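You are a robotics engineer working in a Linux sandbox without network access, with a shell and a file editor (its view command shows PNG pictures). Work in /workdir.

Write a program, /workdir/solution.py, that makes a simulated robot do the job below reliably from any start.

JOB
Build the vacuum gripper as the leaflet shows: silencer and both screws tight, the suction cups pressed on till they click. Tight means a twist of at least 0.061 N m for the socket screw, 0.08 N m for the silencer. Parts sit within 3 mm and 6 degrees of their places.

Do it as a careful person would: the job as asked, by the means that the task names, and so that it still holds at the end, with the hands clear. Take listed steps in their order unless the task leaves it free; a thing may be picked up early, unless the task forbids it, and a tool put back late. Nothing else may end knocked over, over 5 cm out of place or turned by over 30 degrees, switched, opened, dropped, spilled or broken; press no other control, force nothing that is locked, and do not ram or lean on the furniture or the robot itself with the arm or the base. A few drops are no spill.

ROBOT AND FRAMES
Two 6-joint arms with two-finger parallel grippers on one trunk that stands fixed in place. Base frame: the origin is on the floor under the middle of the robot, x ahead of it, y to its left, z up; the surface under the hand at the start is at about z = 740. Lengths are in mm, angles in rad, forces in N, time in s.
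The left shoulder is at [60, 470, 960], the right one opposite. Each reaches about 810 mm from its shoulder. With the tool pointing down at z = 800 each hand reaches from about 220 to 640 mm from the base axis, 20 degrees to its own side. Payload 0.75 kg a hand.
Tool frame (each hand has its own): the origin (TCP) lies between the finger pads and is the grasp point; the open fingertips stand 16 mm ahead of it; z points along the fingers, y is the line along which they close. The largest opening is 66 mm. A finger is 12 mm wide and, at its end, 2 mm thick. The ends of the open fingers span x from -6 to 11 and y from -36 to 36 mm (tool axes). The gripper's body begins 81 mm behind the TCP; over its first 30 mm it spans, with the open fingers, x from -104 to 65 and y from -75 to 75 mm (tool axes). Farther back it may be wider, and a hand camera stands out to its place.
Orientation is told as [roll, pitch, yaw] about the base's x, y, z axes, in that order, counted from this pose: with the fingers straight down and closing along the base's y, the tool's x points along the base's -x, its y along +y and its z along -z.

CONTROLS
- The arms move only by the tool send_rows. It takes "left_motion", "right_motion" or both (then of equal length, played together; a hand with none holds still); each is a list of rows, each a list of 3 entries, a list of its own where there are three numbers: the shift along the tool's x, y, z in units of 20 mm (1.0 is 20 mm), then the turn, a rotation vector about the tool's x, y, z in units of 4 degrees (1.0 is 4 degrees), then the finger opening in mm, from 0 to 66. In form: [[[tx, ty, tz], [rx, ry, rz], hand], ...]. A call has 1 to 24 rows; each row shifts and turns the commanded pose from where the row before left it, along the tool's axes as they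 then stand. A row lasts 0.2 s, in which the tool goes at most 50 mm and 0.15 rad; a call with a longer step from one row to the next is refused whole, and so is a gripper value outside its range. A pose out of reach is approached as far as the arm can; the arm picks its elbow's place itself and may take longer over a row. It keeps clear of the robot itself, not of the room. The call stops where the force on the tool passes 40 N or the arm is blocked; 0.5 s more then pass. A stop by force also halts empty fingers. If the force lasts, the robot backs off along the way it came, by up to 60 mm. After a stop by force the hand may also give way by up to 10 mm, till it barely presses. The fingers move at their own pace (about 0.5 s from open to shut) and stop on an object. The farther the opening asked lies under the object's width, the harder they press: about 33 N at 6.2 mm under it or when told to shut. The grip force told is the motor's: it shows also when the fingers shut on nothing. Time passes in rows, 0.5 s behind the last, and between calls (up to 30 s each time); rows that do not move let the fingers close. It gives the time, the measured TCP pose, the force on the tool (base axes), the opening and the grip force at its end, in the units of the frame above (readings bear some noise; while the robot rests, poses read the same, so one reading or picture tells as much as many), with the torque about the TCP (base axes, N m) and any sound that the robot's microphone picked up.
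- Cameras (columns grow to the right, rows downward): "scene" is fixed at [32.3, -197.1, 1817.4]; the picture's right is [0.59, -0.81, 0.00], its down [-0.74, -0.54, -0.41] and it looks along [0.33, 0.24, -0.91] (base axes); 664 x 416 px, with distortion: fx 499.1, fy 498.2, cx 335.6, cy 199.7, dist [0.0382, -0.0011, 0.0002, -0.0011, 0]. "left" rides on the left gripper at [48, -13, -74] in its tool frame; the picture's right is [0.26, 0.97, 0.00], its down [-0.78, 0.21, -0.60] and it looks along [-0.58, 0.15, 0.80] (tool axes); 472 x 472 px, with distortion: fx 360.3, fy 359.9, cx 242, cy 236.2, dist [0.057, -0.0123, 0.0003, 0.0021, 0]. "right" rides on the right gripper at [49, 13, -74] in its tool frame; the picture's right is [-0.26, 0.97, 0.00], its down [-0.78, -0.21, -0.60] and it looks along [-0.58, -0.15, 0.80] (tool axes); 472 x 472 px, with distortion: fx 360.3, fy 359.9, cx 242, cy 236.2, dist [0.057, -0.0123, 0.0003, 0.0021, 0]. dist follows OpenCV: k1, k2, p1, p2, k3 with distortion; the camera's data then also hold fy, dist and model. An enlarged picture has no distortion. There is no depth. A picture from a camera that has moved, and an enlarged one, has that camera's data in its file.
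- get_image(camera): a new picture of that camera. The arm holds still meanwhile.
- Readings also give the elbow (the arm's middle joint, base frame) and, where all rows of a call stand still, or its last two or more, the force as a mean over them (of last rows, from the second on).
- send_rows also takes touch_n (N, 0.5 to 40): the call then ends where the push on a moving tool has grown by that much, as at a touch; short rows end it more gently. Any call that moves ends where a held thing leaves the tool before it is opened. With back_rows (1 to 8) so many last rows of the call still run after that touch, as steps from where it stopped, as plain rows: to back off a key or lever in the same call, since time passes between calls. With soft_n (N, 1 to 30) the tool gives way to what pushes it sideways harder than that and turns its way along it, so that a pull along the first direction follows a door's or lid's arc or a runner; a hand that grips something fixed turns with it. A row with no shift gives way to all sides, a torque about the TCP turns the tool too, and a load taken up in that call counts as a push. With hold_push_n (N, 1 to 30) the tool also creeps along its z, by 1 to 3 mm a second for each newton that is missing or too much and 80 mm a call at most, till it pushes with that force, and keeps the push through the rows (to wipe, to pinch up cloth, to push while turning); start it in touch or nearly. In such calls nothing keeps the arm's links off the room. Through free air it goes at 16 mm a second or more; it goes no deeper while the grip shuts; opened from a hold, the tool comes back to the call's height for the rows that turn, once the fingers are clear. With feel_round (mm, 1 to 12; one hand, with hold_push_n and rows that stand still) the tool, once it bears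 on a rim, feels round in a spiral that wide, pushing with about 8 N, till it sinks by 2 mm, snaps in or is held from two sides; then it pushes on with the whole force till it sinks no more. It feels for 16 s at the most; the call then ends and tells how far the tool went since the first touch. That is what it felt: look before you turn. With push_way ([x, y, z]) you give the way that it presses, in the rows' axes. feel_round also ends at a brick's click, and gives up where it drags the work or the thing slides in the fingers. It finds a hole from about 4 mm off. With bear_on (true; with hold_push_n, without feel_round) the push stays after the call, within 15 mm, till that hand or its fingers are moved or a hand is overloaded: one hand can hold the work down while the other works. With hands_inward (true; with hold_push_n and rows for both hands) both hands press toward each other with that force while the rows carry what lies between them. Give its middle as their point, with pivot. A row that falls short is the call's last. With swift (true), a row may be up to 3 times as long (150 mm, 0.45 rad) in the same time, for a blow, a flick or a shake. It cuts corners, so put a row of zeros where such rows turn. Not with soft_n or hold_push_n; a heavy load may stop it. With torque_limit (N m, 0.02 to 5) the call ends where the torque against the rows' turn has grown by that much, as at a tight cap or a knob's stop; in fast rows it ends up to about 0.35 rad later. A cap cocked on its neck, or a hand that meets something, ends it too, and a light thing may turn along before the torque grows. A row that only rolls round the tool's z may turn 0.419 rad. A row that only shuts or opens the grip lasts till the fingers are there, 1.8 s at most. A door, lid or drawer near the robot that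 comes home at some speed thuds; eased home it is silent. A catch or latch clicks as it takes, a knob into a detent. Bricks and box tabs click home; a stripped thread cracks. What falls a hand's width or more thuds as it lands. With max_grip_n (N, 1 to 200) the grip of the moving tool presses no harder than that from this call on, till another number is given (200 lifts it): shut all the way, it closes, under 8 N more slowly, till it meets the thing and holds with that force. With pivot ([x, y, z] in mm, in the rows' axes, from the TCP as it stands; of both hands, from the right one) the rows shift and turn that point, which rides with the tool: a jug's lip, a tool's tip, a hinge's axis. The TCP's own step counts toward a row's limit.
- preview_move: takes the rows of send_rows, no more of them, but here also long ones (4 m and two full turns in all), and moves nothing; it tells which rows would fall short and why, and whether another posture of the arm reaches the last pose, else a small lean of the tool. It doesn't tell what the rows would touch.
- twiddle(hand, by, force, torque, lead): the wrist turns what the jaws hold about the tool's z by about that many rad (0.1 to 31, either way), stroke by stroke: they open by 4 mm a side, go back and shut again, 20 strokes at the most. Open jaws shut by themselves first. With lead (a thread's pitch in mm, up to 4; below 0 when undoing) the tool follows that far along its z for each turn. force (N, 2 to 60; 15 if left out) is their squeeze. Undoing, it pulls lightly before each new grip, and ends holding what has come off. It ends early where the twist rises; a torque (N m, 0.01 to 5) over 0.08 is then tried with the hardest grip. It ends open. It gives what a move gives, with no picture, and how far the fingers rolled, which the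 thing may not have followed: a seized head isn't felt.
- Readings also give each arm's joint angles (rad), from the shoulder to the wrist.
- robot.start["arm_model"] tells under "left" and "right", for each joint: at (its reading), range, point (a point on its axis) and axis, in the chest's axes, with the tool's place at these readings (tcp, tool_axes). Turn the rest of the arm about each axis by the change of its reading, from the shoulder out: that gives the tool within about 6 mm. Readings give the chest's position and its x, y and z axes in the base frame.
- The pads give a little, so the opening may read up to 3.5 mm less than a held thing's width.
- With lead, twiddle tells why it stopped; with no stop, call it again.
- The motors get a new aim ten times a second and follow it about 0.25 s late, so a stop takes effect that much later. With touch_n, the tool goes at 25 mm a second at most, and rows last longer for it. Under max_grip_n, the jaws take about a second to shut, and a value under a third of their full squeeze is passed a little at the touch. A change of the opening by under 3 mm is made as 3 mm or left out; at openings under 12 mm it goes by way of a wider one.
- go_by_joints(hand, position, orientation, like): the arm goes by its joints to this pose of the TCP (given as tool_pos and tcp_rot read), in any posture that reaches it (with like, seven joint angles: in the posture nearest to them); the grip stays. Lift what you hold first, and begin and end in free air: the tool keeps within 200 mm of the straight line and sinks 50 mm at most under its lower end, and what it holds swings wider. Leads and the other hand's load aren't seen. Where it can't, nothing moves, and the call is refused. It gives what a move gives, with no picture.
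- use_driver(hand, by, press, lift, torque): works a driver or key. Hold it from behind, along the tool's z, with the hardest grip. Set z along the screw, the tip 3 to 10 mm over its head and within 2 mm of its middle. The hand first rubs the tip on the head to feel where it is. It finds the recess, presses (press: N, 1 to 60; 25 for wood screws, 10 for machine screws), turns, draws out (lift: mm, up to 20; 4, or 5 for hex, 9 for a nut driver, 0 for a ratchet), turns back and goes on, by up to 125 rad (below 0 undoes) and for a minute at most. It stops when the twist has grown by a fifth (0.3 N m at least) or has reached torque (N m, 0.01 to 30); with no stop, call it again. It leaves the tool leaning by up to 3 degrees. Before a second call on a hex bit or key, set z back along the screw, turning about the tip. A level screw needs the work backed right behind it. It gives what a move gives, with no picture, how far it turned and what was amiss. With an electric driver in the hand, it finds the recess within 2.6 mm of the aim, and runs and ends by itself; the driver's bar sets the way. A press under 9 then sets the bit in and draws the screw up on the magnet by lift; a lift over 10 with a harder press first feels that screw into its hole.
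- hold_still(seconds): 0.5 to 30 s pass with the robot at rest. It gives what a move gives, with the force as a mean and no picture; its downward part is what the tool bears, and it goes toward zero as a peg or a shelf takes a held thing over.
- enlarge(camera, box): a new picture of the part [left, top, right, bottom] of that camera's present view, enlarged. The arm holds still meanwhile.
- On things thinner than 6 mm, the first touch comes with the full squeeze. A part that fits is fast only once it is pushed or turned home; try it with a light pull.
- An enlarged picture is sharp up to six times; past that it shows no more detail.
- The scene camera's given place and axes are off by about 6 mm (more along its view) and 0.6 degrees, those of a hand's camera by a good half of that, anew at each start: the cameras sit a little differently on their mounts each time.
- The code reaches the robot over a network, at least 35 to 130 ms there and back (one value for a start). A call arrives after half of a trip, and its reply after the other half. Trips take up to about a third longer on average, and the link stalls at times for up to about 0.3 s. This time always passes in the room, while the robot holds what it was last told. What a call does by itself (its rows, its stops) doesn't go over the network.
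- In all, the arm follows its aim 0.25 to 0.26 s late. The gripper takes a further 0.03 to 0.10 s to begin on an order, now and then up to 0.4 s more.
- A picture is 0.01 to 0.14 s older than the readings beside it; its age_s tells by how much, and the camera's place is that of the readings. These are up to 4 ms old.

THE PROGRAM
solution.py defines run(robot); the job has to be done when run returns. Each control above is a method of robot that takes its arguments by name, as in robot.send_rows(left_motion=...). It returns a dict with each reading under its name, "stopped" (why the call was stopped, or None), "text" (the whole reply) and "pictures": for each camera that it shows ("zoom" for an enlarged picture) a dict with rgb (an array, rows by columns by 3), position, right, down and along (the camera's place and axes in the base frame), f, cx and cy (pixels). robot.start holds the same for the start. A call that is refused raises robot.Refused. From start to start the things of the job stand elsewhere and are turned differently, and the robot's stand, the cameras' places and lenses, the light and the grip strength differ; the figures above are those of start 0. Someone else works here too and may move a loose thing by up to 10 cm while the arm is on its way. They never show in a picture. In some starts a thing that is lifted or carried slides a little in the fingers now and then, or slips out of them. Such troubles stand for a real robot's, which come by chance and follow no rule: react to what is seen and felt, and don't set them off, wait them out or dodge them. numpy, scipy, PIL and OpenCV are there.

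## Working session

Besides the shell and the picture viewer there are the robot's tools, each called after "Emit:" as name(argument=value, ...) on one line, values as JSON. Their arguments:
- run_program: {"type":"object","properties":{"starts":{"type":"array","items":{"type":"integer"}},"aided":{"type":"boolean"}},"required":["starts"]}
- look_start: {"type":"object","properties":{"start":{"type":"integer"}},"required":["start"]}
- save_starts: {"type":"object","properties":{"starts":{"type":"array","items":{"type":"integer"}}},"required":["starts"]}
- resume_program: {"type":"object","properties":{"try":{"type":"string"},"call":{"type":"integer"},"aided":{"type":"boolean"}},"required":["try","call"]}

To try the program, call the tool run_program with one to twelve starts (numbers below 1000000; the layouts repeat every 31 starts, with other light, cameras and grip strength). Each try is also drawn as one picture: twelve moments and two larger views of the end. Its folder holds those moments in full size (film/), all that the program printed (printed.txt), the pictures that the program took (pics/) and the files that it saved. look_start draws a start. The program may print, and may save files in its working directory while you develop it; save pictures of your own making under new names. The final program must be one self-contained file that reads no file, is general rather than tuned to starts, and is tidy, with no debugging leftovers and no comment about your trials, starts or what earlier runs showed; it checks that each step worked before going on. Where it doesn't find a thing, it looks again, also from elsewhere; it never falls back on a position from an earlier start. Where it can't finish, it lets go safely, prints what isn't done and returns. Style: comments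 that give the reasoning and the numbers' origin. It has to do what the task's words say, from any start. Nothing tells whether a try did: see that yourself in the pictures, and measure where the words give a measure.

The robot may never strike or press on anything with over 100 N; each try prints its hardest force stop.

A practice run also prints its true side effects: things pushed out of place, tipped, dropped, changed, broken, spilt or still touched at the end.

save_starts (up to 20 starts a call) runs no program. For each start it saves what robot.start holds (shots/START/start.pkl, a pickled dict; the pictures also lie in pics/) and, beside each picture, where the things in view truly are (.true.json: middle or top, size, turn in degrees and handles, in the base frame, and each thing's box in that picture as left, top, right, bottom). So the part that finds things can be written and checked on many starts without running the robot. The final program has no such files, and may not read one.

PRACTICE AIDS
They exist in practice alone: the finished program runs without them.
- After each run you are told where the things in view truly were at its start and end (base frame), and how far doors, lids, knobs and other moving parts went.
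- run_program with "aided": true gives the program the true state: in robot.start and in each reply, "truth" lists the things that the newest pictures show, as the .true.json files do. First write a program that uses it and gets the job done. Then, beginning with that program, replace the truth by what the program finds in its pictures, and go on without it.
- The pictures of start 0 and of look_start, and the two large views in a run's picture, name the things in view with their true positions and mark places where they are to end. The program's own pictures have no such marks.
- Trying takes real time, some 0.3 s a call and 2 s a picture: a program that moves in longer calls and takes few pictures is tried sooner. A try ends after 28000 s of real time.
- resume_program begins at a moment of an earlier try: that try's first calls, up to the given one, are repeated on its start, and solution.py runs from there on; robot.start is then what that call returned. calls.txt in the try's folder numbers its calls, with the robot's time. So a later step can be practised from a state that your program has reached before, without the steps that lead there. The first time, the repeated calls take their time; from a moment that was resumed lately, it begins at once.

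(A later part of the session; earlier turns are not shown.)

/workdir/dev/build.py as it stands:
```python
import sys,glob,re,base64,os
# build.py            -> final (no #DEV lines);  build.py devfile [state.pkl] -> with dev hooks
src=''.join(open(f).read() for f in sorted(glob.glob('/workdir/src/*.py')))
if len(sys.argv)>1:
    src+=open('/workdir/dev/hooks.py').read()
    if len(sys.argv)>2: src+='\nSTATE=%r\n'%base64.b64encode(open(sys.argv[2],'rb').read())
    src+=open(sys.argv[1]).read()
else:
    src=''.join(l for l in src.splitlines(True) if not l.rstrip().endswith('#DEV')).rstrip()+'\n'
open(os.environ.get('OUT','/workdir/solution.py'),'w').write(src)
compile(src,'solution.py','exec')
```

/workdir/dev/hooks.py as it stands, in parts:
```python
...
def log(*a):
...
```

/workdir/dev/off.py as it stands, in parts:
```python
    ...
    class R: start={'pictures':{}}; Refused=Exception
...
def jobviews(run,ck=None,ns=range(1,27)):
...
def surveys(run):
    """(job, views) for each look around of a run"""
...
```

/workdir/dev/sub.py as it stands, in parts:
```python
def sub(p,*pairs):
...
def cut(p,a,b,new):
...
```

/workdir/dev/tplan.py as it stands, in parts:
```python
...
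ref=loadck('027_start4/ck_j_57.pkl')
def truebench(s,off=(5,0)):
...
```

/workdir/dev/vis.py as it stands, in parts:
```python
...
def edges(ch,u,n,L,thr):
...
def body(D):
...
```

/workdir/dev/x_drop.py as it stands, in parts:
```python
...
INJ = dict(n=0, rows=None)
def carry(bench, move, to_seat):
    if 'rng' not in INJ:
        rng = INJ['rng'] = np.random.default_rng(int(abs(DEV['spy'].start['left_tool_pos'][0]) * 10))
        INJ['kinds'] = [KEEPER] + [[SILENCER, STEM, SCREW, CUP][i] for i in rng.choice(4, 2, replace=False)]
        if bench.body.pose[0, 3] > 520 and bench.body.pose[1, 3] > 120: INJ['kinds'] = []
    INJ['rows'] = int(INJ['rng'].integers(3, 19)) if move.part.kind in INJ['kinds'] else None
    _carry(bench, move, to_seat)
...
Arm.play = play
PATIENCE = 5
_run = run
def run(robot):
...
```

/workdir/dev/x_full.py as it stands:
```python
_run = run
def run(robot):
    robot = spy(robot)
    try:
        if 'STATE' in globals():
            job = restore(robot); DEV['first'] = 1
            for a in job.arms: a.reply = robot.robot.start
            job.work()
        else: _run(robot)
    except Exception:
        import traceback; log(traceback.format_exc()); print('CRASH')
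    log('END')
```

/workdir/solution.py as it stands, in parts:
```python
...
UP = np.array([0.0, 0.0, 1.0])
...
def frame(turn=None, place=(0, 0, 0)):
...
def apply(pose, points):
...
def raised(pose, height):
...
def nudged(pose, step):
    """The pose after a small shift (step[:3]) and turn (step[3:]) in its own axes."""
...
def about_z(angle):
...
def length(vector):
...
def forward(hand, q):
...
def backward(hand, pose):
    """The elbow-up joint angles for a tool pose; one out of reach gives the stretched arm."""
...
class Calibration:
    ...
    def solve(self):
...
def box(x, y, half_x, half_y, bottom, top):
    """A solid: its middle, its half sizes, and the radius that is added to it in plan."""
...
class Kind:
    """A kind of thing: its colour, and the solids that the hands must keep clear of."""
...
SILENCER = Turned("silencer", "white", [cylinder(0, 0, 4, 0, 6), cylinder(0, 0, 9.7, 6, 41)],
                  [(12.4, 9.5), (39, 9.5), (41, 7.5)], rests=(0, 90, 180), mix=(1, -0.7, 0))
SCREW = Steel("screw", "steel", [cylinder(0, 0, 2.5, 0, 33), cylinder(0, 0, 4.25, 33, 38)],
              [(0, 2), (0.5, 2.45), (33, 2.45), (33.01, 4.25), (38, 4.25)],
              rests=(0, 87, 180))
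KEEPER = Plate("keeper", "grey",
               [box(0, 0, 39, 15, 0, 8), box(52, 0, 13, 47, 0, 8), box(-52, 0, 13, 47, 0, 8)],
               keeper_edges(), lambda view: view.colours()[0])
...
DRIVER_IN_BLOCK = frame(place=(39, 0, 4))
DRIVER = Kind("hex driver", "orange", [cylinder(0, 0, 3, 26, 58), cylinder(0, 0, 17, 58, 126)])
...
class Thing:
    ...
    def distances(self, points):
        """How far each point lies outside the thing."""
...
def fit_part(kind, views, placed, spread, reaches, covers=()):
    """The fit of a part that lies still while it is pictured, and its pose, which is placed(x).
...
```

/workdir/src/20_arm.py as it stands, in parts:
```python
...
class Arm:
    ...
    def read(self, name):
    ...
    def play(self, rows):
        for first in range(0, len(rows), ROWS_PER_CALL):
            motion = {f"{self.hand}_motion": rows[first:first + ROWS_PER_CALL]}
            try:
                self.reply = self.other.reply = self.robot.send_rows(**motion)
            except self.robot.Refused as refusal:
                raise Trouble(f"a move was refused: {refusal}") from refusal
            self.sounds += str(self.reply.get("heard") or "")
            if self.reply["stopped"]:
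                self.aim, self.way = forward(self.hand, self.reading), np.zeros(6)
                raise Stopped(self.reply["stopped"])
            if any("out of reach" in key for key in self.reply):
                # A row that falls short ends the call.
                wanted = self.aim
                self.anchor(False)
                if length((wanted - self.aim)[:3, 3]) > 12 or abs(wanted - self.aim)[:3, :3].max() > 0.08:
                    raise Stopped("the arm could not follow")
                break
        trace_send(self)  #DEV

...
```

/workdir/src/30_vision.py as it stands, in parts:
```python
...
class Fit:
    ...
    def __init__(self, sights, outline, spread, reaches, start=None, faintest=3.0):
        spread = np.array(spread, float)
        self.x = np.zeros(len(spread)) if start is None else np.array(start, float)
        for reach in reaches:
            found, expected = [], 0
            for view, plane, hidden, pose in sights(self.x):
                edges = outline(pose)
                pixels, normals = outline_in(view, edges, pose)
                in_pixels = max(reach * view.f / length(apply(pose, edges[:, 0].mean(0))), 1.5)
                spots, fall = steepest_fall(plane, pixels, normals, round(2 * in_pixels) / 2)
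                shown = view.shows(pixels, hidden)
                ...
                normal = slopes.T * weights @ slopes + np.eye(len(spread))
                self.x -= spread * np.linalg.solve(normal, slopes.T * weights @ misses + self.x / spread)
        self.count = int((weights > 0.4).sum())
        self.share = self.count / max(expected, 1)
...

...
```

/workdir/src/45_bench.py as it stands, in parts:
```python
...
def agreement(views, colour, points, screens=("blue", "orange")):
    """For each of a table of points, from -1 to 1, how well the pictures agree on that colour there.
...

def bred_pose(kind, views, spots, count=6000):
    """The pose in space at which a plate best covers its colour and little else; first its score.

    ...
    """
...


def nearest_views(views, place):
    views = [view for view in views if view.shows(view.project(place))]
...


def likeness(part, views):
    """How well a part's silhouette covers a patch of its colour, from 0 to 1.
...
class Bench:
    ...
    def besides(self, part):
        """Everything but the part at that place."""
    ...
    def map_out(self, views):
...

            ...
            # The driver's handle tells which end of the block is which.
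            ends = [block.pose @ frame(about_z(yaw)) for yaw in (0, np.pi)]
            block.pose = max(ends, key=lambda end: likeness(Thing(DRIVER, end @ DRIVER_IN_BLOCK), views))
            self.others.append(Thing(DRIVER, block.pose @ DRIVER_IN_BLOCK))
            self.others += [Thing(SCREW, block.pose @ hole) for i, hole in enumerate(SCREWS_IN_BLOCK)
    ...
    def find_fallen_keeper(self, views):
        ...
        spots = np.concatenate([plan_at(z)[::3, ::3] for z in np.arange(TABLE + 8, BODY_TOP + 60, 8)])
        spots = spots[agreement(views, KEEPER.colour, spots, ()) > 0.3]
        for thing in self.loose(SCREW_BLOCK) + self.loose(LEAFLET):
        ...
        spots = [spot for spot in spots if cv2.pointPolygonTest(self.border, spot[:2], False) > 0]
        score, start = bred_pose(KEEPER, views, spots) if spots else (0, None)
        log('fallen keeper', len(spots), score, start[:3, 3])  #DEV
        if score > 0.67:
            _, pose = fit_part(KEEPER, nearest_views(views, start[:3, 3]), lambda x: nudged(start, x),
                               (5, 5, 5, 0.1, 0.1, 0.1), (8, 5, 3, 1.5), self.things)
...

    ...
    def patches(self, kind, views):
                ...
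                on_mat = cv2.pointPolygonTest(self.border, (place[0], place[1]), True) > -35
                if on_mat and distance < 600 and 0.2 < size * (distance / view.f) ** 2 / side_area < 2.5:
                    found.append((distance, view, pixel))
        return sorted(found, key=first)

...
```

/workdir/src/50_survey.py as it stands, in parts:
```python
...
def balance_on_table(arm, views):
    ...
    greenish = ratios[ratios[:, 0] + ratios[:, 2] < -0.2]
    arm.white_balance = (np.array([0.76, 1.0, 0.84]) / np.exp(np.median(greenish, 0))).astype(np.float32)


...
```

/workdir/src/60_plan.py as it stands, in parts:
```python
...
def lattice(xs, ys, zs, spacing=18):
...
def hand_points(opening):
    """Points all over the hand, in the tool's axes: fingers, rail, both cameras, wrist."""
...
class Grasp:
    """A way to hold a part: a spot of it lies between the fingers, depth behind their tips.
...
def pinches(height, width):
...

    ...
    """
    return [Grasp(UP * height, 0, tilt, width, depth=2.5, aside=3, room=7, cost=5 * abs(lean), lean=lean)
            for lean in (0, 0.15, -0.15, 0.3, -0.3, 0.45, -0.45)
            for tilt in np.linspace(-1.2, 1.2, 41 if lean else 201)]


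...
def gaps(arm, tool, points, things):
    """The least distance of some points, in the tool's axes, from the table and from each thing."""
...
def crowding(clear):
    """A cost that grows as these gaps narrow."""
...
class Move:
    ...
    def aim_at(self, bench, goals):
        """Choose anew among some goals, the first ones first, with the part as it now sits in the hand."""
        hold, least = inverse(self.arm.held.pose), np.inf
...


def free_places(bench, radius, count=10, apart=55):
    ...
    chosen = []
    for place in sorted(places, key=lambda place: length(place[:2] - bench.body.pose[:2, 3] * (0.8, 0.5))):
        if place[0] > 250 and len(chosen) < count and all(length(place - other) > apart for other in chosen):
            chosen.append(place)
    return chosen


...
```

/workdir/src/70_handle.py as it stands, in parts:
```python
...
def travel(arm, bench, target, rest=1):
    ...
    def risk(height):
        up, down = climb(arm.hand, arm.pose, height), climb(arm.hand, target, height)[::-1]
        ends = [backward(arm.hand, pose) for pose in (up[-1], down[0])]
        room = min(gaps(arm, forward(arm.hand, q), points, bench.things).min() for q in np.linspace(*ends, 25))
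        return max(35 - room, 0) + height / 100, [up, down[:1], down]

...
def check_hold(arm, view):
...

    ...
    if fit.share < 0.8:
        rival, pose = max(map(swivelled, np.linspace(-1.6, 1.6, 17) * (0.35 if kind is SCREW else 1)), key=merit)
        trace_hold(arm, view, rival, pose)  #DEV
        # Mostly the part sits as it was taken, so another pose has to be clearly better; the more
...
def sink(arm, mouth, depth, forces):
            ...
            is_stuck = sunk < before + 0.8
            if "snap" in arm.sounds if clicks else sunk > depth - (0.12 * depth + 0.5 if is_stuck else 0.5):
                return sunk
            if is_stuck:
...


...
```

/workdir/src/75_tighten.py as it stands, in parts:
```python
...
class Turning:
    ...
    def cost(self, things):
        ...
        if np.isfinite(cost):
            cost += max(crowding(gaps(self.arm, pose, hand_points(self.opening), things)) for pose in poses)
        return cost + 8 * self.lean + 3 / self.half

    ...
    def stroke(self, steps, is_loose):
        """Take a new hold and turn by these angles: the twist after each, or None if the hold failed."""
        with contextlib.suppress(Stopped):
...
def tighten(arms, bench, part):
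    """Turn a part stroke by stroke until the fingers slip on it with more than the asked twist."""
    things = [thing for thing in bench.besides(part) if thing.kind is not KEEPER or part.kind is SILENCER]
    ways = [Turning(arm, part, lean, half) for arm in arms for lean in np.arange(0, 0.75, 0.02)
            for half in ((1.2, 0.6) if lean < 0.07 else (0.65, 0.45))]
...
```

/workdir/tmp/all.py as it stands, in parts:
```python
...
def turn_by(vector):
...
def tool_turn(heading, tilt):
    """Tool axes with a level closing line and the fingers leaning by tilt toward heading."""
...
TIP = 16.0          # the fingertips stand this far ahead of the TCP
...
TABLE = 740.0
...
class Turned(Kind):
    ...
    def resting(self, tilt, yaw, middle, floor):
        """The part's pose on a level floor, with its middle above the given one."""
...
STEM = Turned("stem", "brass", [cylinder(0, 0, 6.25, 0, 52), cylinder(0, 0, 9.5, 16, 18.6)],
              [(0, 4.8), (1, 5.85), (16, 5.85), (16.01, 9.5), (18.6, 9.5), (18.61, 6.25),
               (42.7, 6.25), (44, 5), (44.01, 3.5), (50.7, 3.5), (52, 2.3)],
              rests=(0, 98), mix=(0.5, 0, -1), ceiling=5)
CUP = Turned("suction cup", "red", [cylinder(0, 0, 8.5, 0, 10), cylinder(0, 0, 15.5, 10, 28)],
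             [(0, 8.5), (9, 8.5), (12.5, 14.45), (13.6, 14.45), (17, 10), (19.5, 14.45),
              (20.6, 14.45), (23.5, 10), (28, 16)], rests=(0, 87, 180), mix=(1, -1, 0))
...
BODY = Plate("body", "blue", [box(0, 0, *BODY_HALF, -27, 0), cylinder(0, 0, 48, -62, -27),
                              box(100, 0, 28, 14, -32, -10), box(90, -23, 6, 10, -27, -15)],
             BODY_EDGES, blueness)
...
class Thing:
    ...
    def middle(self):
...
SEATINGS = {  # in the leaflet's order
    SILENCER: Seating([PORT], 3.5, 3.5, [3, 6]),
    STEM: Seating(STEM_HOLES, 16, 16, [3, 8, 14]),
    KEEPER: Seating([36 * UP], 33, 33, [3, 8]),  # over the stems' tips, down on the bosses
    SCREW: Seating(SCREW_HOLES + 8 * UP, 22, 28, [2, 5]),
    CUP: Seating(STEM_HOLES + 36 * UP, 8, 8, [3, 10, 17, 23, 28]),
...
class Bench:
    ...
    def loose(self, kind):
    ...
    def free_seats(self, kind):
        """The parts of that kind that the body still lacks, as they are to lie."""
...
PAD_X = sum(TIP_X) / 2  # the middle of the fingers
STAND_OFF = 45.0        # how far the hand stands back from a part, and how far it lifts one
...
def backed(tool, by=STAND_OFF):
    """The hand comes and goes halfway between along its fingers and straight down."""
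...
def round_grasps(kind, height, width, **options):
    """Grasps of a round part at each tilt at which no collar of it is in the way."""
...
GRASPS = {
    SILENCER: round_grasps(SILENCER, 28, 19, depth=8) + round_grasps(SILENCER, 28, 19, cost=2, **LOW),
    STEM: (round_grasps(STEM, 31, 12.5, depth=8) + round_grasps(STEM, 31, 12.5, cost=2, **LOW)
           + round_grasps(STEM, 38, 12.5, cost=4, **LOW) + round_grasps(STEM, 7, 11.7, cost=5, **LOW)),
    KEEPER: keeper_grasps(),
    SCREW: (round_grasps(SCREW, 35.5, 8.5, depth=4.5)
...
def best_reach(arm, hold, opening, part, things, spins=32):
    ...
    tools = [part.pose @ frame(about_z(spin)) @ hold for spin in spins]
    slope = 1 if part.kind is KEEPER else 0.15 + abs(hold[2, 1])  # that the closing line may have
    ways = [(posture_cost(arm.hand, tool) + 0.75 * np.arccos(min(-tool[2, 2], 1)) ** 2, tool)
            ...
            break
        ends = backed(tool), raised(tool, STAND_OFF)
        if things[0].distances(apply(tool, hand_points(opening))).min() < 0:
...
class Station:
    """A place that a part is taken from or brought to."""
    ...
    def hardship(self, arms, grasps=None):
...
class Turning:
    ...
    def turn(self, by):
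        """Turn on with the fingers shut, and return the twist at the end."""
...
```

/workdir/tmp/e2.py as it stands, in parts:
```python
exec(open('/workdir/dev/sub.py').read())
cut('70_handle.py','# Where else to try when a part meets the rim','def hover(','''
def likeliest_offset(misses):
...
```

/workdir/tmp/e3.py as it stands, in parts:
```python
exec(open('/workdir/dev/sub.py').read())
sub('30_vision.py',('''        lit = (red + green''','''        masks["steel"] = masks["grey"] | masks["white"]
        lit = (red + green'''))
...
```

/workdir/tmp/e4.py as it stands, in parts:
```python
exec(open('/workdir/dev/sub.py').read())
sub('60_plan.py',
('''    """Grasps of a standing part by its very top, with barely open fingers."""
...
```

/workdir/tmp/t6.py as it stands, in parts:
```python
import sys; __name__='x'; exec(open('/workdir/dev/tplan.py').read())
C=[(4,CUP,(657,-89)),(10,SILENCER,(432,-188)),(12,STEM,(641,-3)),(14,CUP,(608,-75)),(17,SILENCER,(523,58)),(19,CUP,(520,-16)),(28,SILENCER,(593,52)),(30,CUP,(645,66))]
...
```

```bash
cd /workdir; cat > tmp/e.py <<'E'
exec(open('/workdir/dev/sub.py').read())
cut('45_bench.py','def bred_pose(','def nearest_views(','''def search_keeper(views, spots, count=6000):
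    """Where in space the keeper's top best covers grey and little else: a score up to 1, and the pose.

    The search begins with random poses through some spots, and varies the best ones ever less.
    """
    probes = np.array(lattice((-80, 80), (-62, 62), (7, 7), 11))[::2]  # its top, and 15 mm around it
    inside = Thing(KEEPER, frame()).distances(probes) < 0
    weights = np.where(inside, 0.5 / inside.sum(), -0.5 / (~inside).sum())
    chance = np.random.default_rng()
    turns = Rotation.from_euler("zxz", chance.uniform(0, (2 * np.pi, 1.2, 2 * np.pi), (count, 3)))
    places = chance.choice(spots, count) - turns.apply(chance.choice(probes[inside], count))
    for step in np.geomspace(14, 1, 14):
        points = places[:, None] + probes @ turns.inv().as_matrix()
        scores = agreement(views, KEEPER.colour, points, screens=()) @ weights
        best = np.repeat(np.argsort(-scores)[:100], 15)
        pose = frame(turns[best[0]].as_matrix(), places[best[0]])
        shifts, swings = chance.normal(0, step, (2, len(best), 3)) * chance.random((len(best), 1))
        turns, places = turns[best] * Rotation.from_rotvec(swings / 50), places[best] + shifts
    return scores.max(), pose


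''')
sub('45_bench.py',('bred_pose(KEEPER, views, spots)','search_keeper(views, spots)'),('KEEPER.colour, spots, ()) > 0.3','KEEPER.colour, spots, screens=()) > 0.3'),
('''        if score > 0.67:
''','''        if score > 0.67:  # the screw block, which is grey as well, gets up to 0.6
'''),
("log('fallen keeper', len(spots), score, start[:3, 3])","log('fallen keeper', len(spots), score)"),
('''            ends = [block.pose @ frame(about_z(yaw)) for yaw in (0, np.pi)]
            block.pose = max(ends, key=lambda end: likeness(Thing(DRIVER, end @ DRIVER_IN_BLOCK), views))
''','''            block.pose = max(block.pose, block.pose @ frame(about_z(np.pi)),
                             key=lambda pose: likeness(Thing(DRIVER, pose @ DRIVER_IN_BLOCK), views))
'''),
('''                if on_mat and distance < 600 and 0.2 < size * (distance / view.f) ** 2 / side_area < 2.5:
''','''                area = size * (distance / view.f) ** 2
                if on_mat and distance < 600 and 0.2 < area / side_area < 2.5:
'''))
sub('20_arm.py',('''                if length((wanted - self.aim)[:3, 3]) > 12 or abs(wanted - self.aim)[:3, :3].max() > 0.08:
''','''                short = wanted - self.aim
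                if length(short[:3, 3]) > 12 or abs(short[:3, :3]).max() > 0.08:
'''))
sub('30_vision.py',('''                self.x -= spread * np.linalg.solve(normal, slopes.T * weights @ misses + self.x / spread)
''','''                gradient = slopes.T * weights @ misses + self.x / spread
                self.x -= spread * np.linalg.solve(normal, gradient)
'''),
('''                in_pixels = max(reach * view.f / length(apply(pose, edges[:, 0].mean(0))), 1.5)
''','''                middle = edges[:, 0].sum(0) / max(len(edges), 1)
                in_pixels = max(reach * view.f / length(apply(pose, middle)), 1.5)
'''))
sub('50_survey.py',('''    arm.white_balance = (np.array([0.76, 1.0, 0.84]) / np.exp(np.median(greenish, 0))).astype(np.float32)
''','''    arm.white_balance = np.float32((0.76, 1.0, 0.84) / np.exp(np.median(greenish, 0)))
'''))
sub('60_plan.py',('''    return [Grasp(UP * height, 0, tilt, width, depth=2.5, aside=3, room=7, cost=5 * abs(lean), lean=lean)
''','''    return [Grasp(UP * height, 0, tilt, width, depth=2.5, aside=3, room=7,
                  cost=5 * abs(lean), lean=lean)
'''),
('''"""Choose anew among some goals, the first ones first, with the part as it now sits in the hand."""''','''"""Choose anew among some goals, the first ones first, for the part as it is now held."""'''),
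('''    for place in sorted(places, key=lambda place: length(place[:2] - bench.body.pose[:2, 3] * (0.8, 0.5))):
        if place[0] > 250 and len(chosen) < count and all(length(place - other) > apart for other in chosen):
''','''    best = bench.body.pose[:2, 3] * (0.8, 0.5)  # in front of the body, toward the robot's middle
    for place in sorted(places[places[:, 0] > 250], key=lambda place: length(place[:2] - best)):
        if len(chosen) < count and all(length(place - other) > apart for other in chosen):
'''))
sub('70_handle.py',('''        ends = [backward(arm.hand, pose) for pose in (up[-1], down[0])]
        room = min(gaps(arm, forward(arm.hand, q), points, bench.things).min() for q in np.linspace(*ends, 25))
''','''        over = np.linspace(backward(arm.hand, up[-1]), backward(arm.hand, down[0]), 25)
        room = min(gaps(arm, forward(arm.hand, q), points, bench.things).min() for q in over)
'''),
('''        rival, pose = max(map(swivelled, np.linspace(-1.6, 1.6, 17) * (0.35 if kind is SCREW else 1)), key=merit)
''','''        widest = 0.56 if kind is SCREW else 1.6
        rival, pose = max(map(swivelled, np.linspace(-widest, widest, 17)), key=merit)
'''),
('''            if "snap" in arm.sounds if clicks else sunk > depth - (0.12 * depth + 0.5 if is_stuck else 0.5):
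''','''            is_deep = sunk > (0.88 * depth if is_stuck else depth) - 0.5
            if "snap" in arm.sounds if clicks else is_deep:
'''))
sub('75_tighten.py',('''            cost += max(crowding(gaps(self.arm, pose, hand_points(self.opening), things)) for pose in poses)
''','''            points = hand_points(self.opening)
            cost += max(crowding(gaps(self.arm, pose, points, things)) for pose in poses)
'''),
('''"""Take a new hold and turn by these angles: the twist after each, or None if the hold failed."""''','''"""Take a new hold and turn by these angles: the twist after each, or None without a hold."""'''),
('''    things = [thing for thing in bench.besides(part) if thing.kind is not KEEPER or part.kind is SILENCER]
''','''    # At a screw, the fingertips are meant to come down on the keeper.
    things = [thing for thing in bench.besides(part) if (thing.kind, part.kind) != (KEEPER, SCREW)]
'''))
E
python3 tmp/e.py; python3 dev/build.py; awk 'length>104{print FILENAME":"FNR": "length": "$0}' solution.py; python3 - <<'E'
exec(open('/workdir/dev/off.py').read())
run='033_start127'; job,V=jobviews(run,*surveys(run)[-1]); b=job.bench
p=raised(b.body.pose,-15)
f,_=fit_part(KEEPER,V[8:9],lambda x:nudged(p,x),(5,5,5,.1,.1,.1),(8,4),[Thing(Kind('x',None,[box(0,0,99,99,-50,50)]),p)]); print(f.x,f.count,f.share)
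print(likeness(b.fitted[0],[]))
E
cat dev/hooks.py | head -80
```

```text
[0. 0. 0. 0. 0. 0.] 0 0.0
0.0
import pickle, time, base64, sys, io
np.set_printoptions(precision=2, suppress=True, linewidth=170)
DEV = dict(n=0, calls=0, t=0, save=True, log=None)
def log(*a):
    if DEV['log'] is None: DEV['log'] = open('log.txt', 'w') if DEV['save'] else sys.stdout
    print('[%d %.0fs v%d]' % (DEV['calls'], DEV['t'], DEV['n']), *a, file=DEV['log'], flush=True)
def trace_view(v):
    DEV['n'] += 1; v.n = DEV['n']
    if DEV['save']:
        pickle.dump(dict(raw=v.raw, f=v.f, centre=v.centre, reading=v.reading, opening=v.opening, hand=v.arm.hand, offsets=v.arm.offsets, mount=v.arm.mount, given=v.arm.given_mount, wb=v.arm.white_balance, truth=DEV['spy'].truth, held=v.arm.held and (v.arm.held.kind.name, v.arm.held.pose)), open('v%03d.pkl' % v.n, 'wb'))
def trace_fit(fit, sights, outline):
    for view, plane, hidden, pose in sights(fit.x):
        im = getattr(view, 'im', None)
        if im is None:
            im = view.im = view.raw[:, :, ::-1].copy()
        px, _ = outline_in(view, outline(pose), pose); ok = view.shows(px, hidden)
        for p, o in zip(px, ok):
            if o: cv2.circle(im, (int(p[0]*8), int(p[1]*8)), 6, (255, 0, 255), -1, cv2.LINE_AA, 3)
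        cv2.imwrite(('' if DEV['save'] else '/workdir/tmp/') + 'o%03d.jpg' % view.n, im, [1, 95])
def trace_send(a):
    if DEV['save']:
        with open('sends.pkl', 'ab') as f: pickle.dump((DEV['calls'], a.hand, backward(a.hand, a.aim), a.reading, a.way, a.read('contact_force'), a.read('ft_torque'), a.opening), f)
def trace_calibration(c):
    m = c.misses(c.x)[24:]
    log('calib body', c.body[:2, 3], 'yaw %.2f' % np.degrees(c.x[2]), 'n', len(c.sightings), 'rms %.2f' % np.sqrt((m**2).mean()), 'tips', m[6*len(c.sightings):])
    for a in c.arms: log('   ', a.hand, np.degrees(a.offsets), a.mount[:3, 3] - a.given_mount[:3, 3])
class Spy:
    def __init__(s, robot): s.robot = robot; s.start = robot.start; s.Refused = robot.Refused; s.truth = robot.start.get('truth'); s.verbose = False
    def __getattr__(s, name):
        f = getattr(s.robot, name)
        def g(**kw):
            DEV['calls'] += 1
            if DEV['t'] and DEV['t'] - DEV.setdefault('t0', DEV['t']) > DEV.get('cap', 2300): raise RuntimeError('time cap')
            r = f(**kw); DEV['t'] = r.get('time', DEV['t'])
            if r.get('truth'):
                s.truth = r['truth']; DEV['T'] = DEV.get('T', []) + [t for t in s.truth if not any(u['centre'] == t['centre'] for u in DEV.get('T', []))]
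            if 'time' in r:
                h = kw.get('hand') or ('left' if 'left_motion' in kw else 'right')
                extra = {k: v for k, v in r.items() if not k.startswith(('left_', 'right_', 'chest')) and k not in ('text', 'time', 'truth', 'pictures') and 'joints allow' not in k and v}
                opts = {k: v for k, v in kw.items() if 'motion' not in k}
                if s.verbose or extra or name != 'send_rows':
                    log('  >', name[:7], h[0], len(kw.get(h + '_motion', [])), opts or '', r[h + '_tool_pos'], 'F', r[h + '_contact_force'], 'Tz', r[h + '_ft_torque'][2], 'w', r[h + '_grip_width'], r[h + '_gripper_force'], extra or '')
            return r
        return g
    def true(s, name, near=None):
        L = [t for t in s.truth or [] if t['name'] == name]
        if near is not None: L.sort(key=lambda t: length(np.array(t['centre'])[:2] - near[:2]))
        return L
class _P(pickle.Pickler):
    def persistent_id(s, o): return 'robot' if isinstance(o, Spy) else o.name if isinstance(o, Kind) else None
    def reducer_override(s, o):
        if isinstance(o, type) and globals().get(o.__name__) is o and o.__module__ == __name__: return getattr, (DEV['spy'], 'cls_' + o.__name__)
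        return NotImplemented
def checkpoint(obj, name):
    b = io.BytesIO(); _P(b).dump((obj, DEV['calls'], DEV['n'], {h: {k: v for k, v in p.items()} for h, p in DEV['spy'].start['pictures'].items() if h != 'scene'}))
    import zlib; open('ck_%s_%d.pkl' % (name, DEV['calls']), 'wb').write(zlib.compress(b.getvalue())); log('checkpoint', name)
def spy(robot):
    s = DEV['spy'] = Spy(robot)
    for k, v in list(globals().items()):
        if isinstance(v, type): s.__dict__['cls_' + k] = v
    s.start = dict(s.start)
    s.start['pictures'] = {h: dict(p, rgb=np.zeros_like(p['rgb']) if h != 'scene' else p['rgb']) for h, p in s.start['pictures'].items()}
    return s
def restore(s, data=None):
    import zlib
    u = pickle.Unpickler(io.BytesIO(zlib.decompress(data or base64.b64decode(STATE)))); u.persistent_load = lambda n: s if n == 'robot' else next(k for k in list(globals().values()) + BOARDS if isinstance(k, Kind) and k.name == n)
    obj, DEV['calls'], DEV['n'], s.start['pictures'] = u.load()
    return obj
def trace_move(m, cost, seats):
    h = m.arm.hand; tl = lambda T: '%.0f/%.0f' % (np.degrees(np.arccos(-T[2, 2])), stretch(h, T))
    log('MOVE', m.part.kind.name, h, m.part.middle.round(), '->', m.goal.middle.round(), '' if m.goal in seats else 'RELAY', 'w', m.grasp.width, 'cost %.1f' % cost, 'pick', tl(m.pick), backward(h, m.pick)[3:].round(1), 'put', tl(m.put), backward(h, m.put)[3:].round(1))
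TN = {'stem': 'brass stem', 'screw': 'socket screw'}
def true_of(kind, near):
    L = DEV['spy'].true(TN.get(kind.name, kind.name), near)
    return L and '%s t%s y%s' % (np.array(L[0]['centre']), L[0]['tilt'], L[0]['yaw'])
def trace_hold(arm, view, fit, hold):
    m = Thing(arm.held.kind, view.tool @ hold).middle; d = hold @ inverse(arm.held.pose)
    log('hold', (hold - arm.held.pose)[:3, 3].round(1), '%.0fdeg' % np.degrees(turn_vector(d[:3, :3])[1]), fit.count, '%.2f' % fit.share, m.round(1), true_of(arm.held.kind, m))
def trace_hover(arm, mouth):
    spot = arm.held.pose[:3, 3] if arm.held else UP * TIP
```

```bash
cd /workdir; (OMP_NUM_THREADS=1 python3 dev/tplan.py 5 21 22 27 7 11 30 > tmp/a.txt 2>&1 &) ; sleep 8; cat > tmp/t48.py <<'E'
__name__='x'
exec(open('/workdir/dev/tplan.py').read())
rng=np.random.default_rng(1); R={}
for n in range(240):
    b=truebench(int(rng.integers(31))); k=[STEM,SILENCER,CUP,SCREW][n%4]
    for kk in SEATINGS:
        if kk is k: break
        b.fitted+=b.free_seats(kk); b.others=[t for t in b.others if t.kind is not kk]
    if not b.loose(k): continue
    src=b.loose(k)[0]; b.others.remove(src)
    for _ in range(100):
        u=np.clip(rng.uniform(-.3,1.1),0,1); p=src.middle*(1-u)+u*b.free_seats(k)[0].middle+rng.normal(0,30,3)
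        t=Thing(k,k.resting(k.rests[1],rng.uniform(0,7),p,TABLE))
        if min(o.distances(t.points).min() for o in b.things)>0.5: break
    R.setdefault(k.name,[]).append(Station(t,b.things).hardship(ref.arms))
print({k:(len(v),round(float(np.isinf(v).mean()),2)) for k,v in R.items()})
E
sed -i "s/^__name__='x'/__name__='__main__'/; s/exec(open('\/workdir\/dev\/tplan.py').read())/exec(open('\/workdir\/dev\/tplan.py').read().split('class Done')[0])/" tmp/t48.py; time OMP_NUM_THREADS=1 python3 tmp/t48.py; sleep 60; cat tmp/a.txt
```

```text
{'stem': (60, 0.33), 'suction cup': (60, 0.32), 'screw': (53, 0.6), 'silencer': (56, 0.5)}
 5 siR1 TL.06/3.7 stL4> stL1 stL5 stL0 stL0 keL2 scL5 scR6 TL.00/2.7 TL.00/2.7 suL0 suL0 suL2 suR2 63s
real	0m22.509s
user	0m22.147s
sys	0m0.075s
```

```bash
cd /workdir; cat > tmp/t48.py <<'E'
exec(open('/workdir/dev/tplan.py').read().split('class Done')[0])
rng=np.random.default_rng(1); C=[]
for n in range(240):
    b=truebench(int(rng.integers(31))); k=[STEM,SILENCER,CUP,SCREW][n%4]
    for kk in SEATINGS:
        if kk is k: break
        b.fitted+=b.free_seats(kk); b.others=[t for t in b.others if t.kind is not kk]
    if not b.loose(k): continue
    src=b.loose(k)[0]; b.others.remove(src)
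    for _ in range(100):
        u=np.clip(rng.uniform(-.3,1.1),0,1); p=src.middle*(1-u)+u*b.free_seats(k)[0].middle+rng.normal(0,30,3)
        t=Thing(k,k.resting(k.rests[1],rng.uniform(0,7),p,TABLE))
        if min(o.distances(t.points).min() for o in b.things)>0.5 and b.body.distances(np.r_[t.middle[:2],785])>0: break
    C.append((b,t))
def stats(name,G=None):
    R={}; t0=time.time()
    for b,t in C: R.setdefault(t.kind.name,[]).append(Station(t,b.things if name!='free' else [Thing(BODY,frame())]).hardship(ref.arms,G and G(t.kind)))
    print(name,{k:round(float(np.isinf(v).mean()),2) for k,v in R.items()},'%.0fs'%(time.time()-t0),flush=True)
stats('now'); stats('free')
import inspect; s=inspect.getsource(best_reach).replace('slope = 1 if part.kind is KEEPER else 0.15 + abs(hold[2, 1])','slope = 1'); exec(s); stats('slope')
N=dict(depth=2.5,aside=-2,room=7,cost=6)
X={STEM:sum([round_grasps(STEM,h,w,**N) for h,w in ((5,11.7),(26,12.5),(38,12.5))],[]),SILENCER:round_grasps(SILENCER,36,19,**N)+round_grasps(SILENCER,16,19,**N),CUP:round_grasps(CUP,19,30,**N)+round_grasps(CUP,3,17,**N),
   SCREW:round_grasps(SCREW,35.5,8.5,**dict(N,depth=1.7))+round_grasps(SCREW,18,5,**dict(N,depth=1.2))+round_grasps(SCREW,4,5,**dict(N,depth=1))}
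stats('narrow',lambda k:GRASPS[k]+X[k])
exec(s.replace('raised(tool, STAND_OFF)','backed(tool)')); stats('narrow+backed',lambda k:GRASPS[k]+X[k])
E
time OMP_NUM_THREADS=1 python3 tmp/t48.py; cat tmp/a.txt
```

```text
now {'stem': 0.3, 'suction cup': 0.4, 'screw': 0.53, 'silencer': 0.44} 20s
free {'stem': 0.02, 'suction cup': 0.05, 'screw': 0.04, 'silencer': 0.04} 12s
slope {'stem': 0.23, 'suction cup': 0.3, 'screw': 0.53, 'silencer': 0.3} 153s
narrow {'stem': 0.15, 'suction cup': 0.22, 'screw': 0.4, 'silencer': 0.16} 264s
Still running in the background as job /tmp/bash_jobs.1000/e348a42d3b29 (pid 11710).
```

```bash
cd /workdir; sleep 100; cat /tmp/bash_jobs.1000/e348a42d3b29/stdout | tail -9; kill -- -$(cat /tmp/bash_jobs.1000/e348a42d3b29/pid) 2>/dev/null; python3 - <<'E'
s=open('/workdir/tmp/t48.py').read().split("stats('now')")[0]
s+='''
def endwise(k,lo,hi,depth):
    G=[]
    for aside in (-3,0,3):
        g=Grasp(UP,0,0,hi-lo,room=8,cost=3); turn=tool_turn(0,0)@turn_by((np.pi/2,0,0))
        g.tool=frame(turn,UP*(lo+hi)/2-turn@(PAD_X+aside,0,TIP-depth)); G.append(g)
        g=Grasp(UP,0,0,hi-lo,room=8,cost=3); turn=tool_turn(0,0)@turn_by((-np.pi/2,0,0))
        g.tool=frame(turn,UP*(lo+hi)/2-turn@(PAD_X+aside,0,TIP-depth)); G.append(g)
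    return G
E={STEM:endwise(STEM,0,52,1),SILENCER:endwise(SILENCER,0,41,3),CUP:endwise(CUP,0,28,3),SCREW:endwise(SCREW,0,38,0)}
stats('ends',lambda k:GRASPS[k]+E[k])
import inspect; s=inspect.getsource(best_reach);exec(s.replace('raised(tool, STAND_OFF)','backed(tool)')); stats('ends+backed',lambda k:GRASPS[k]+E[k])
for b,t in C:
    if t.kind is SCREW and np.isinf(Station(t,b.things).hardship(ref.arms,GRASPS[SCREW]+E[SCREW])):
        print(t.middle[:2].round(),[(o.kind.name,round(float(o.distances(t.points).min()))) for o in b.things if o.distances(t.points).min()<35])
'''
open('/workdir/tmp/t49.py','w').write(s)
E
OMP_NUM_THREADS=1 timeout 400 python3 tmp/t49.py
```

```text
now {'stem': 0.3, 'suction cup': 0.4, 'screw': 0.53, 'silencer': 0.44} 20s
free {'stem': 0.02, 'suction cup': 0.05, 'screw': 0.04, 'silencer': 0.04} 12s
slope {'stem': 0.23, 'suction cup': 0.3, 'screw': 0.53, 'silencer': 0.3} 153s
narrow {'stem': 0.15, 'suction cup': 0.22, 'screw': 0.4, 'silencer': 0.16} 264s
ends {'stem': 0.27, 'suction cup': 0.27, 'screw': 0.4, 'silencer': 0.25} 34s
ends+backed {'stem': 0.27, 'suction cup': 0.22, 'screw': 0.38, 'silencer': 0.18} 33s
[482.  21.] [('body', 32), ('suction cup', 30)]
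[ 608. -179.] [('suction cup', 34), ('screw block', 3)]
[581. -72.] [('suction cup', 24)]
[ 559. -199.] [('suction cup', 8), ('screw block', 9)]
[586.  -6.] [('body', 27)]
[ 513. -205.] [('suction cup', 24), ('screw block', 7)]
[ 528. -207.] [('body', 26), ('suction cup', 19)]
[ 542. -142.] [('peg board', 3), ('screw block', 23)]
[ 482. -103.] [('body', 21)]
[ 461. -116.] [('suction cup', 7), ('suction cup', 22), ('screw block', 18)]
[ 585. -155.] [('suction cup', 5)]
[ 551. -182.] [('body', 28), ('screw block', 30)]
[559. -81.] [('body', 22), ('peg board', 32)]
[486. -97.] [('body', 21)]
[ 428. -266.] [('body', 21)]
[482. -80.] [('body', 17)]
[ 600. -148.] [('body', 32)]
[ 415. -194.] [('body', 25)]
```

```bash
cd /workdir; cat tmp/a.txt; python3 - <<'E'
s=open('/workdir/dev/x_drop.py').read()
s=s.replace("INJ['kinds'] = [KEEPER] +","INJ['kinds'] = [KEEPER] * 3 +").replace("INJ['kinds'] = []","INJ['kinds'] = []; INJ['whole'] = 1")
s=s.replace("PATIENCE = 5\n","""PATIENCE = 6
_tighten = tighten
def tighten(arms, bench, part):
    if part.kind is SCREW and 'whole' not in INJ: raise RuntimeError('enough')
    _tighten(arms, bench, part)
""")
open('/workdir/dev/x_drop.py','w').write(s)
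E
python3 dev/build.py dev/x_full.py; python3 dev/names.py; python3 dev/fake.py '027_start4/ck_j_57.pkl' | grep -v Trying | tail -4 | cut -c1-150; python3 dev/build.py dev/x_drop.py; df -h /workdir | tail -1
```

```text
 5 siR1 TL.06/3.7 stL4> stL1 stL5 stL0 stL0 keL2 scL5 scR6 TL.00/2.7 TL.00/2.7 suL0 suL0 suL2 suR2 63s
21 siR1 TR.00/2.6 stL1 stL1 stL6> stR1 stL5 keL4 scR3 scR2 TR.06/4.3 TR.00/3.0 suR1 suL0 suR0 suR0 61s
22 suR3> siR0 TR.00/2.6 stL6 stL2 stR4 stL9 keL7 scR3 scR2 TR.06/4.3 TR.00/3.1 suR1 suR0 suR0 suR0 60s
27 siR3 TR.00/2.6 stR1 stL3 stL5> stR6 stR0 keL6> keR4 !!none scr TR.02/3.5 TR.06/6.3 suR1 suR1 suR1 suR0 38s
 7 siL0 TR.04/3.3 stL1 stL0 stR1 stL0 keL2 scR4 scR5 TL.00/2.7 TL.00/2.8 suR1 suR5> suL3 suR1 suR2 60s
11 siR0 TR.00/2.6 stL1 stL1 stL2 !!none ste keL4 scR2 scR2 TR.00/2.7 TR.00/2.8 suR2> suR0 suR6 suR0 suR0 56s
30 suL7> siR5 TL.50/9.7 stL3 stL1 stL1 stL0 keL3 scR10> scR13> scL10 scL11 TL.06/6.3 TL.02/3.5 suL1 suR3 suL1 suL0 70s
undefined STATE in restore
unused: ['time']
unknown attrs: ['BytesIO', 'Pickler', 'SPREAD', 'Unpickler', '__dict__', '__module__', 'b64decode', 'choice', 'decompress', 'default_rng', 'enlarge', 'exc_info', 'format_exc', 'getvalue', 'normal', 'send_rows', 'stdout', 'suppress', 'uniform', 'write']
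unused attrs: ['__getattr__', 'persistent_id', 'persistent_load', 'reducer_override']
[1163 1662s v75] MOVE suction cup right [ 560. -214.  754.] -> [518.  -1. 844.]  w 30 cost 1.2 pick 32/503 [ 0.7  0.8 -1.6] put 32/552 [-0.   0.7  0. 
[1179 1682s v80] MOVE suction cup right [ 629. -208.  754.] -> [ 585. -105.  844.]  w 30 cost 1.0 pick 32/539 [ 0.6  0.7 -1. ] put 32/537 [-0.   0.6  
[1195 1702s v85] MOVE suction cup right [389.  -2. 754.] -> [ 517. -105.  844.]  w 30 cost 0.5 pick 16/519 [ 0.   0.7 -0. ] put 16/539 [-0.   1.   0.1
done 1722.4000000000106 1211
/dev/vda        252G   17G   65G  21% /
```

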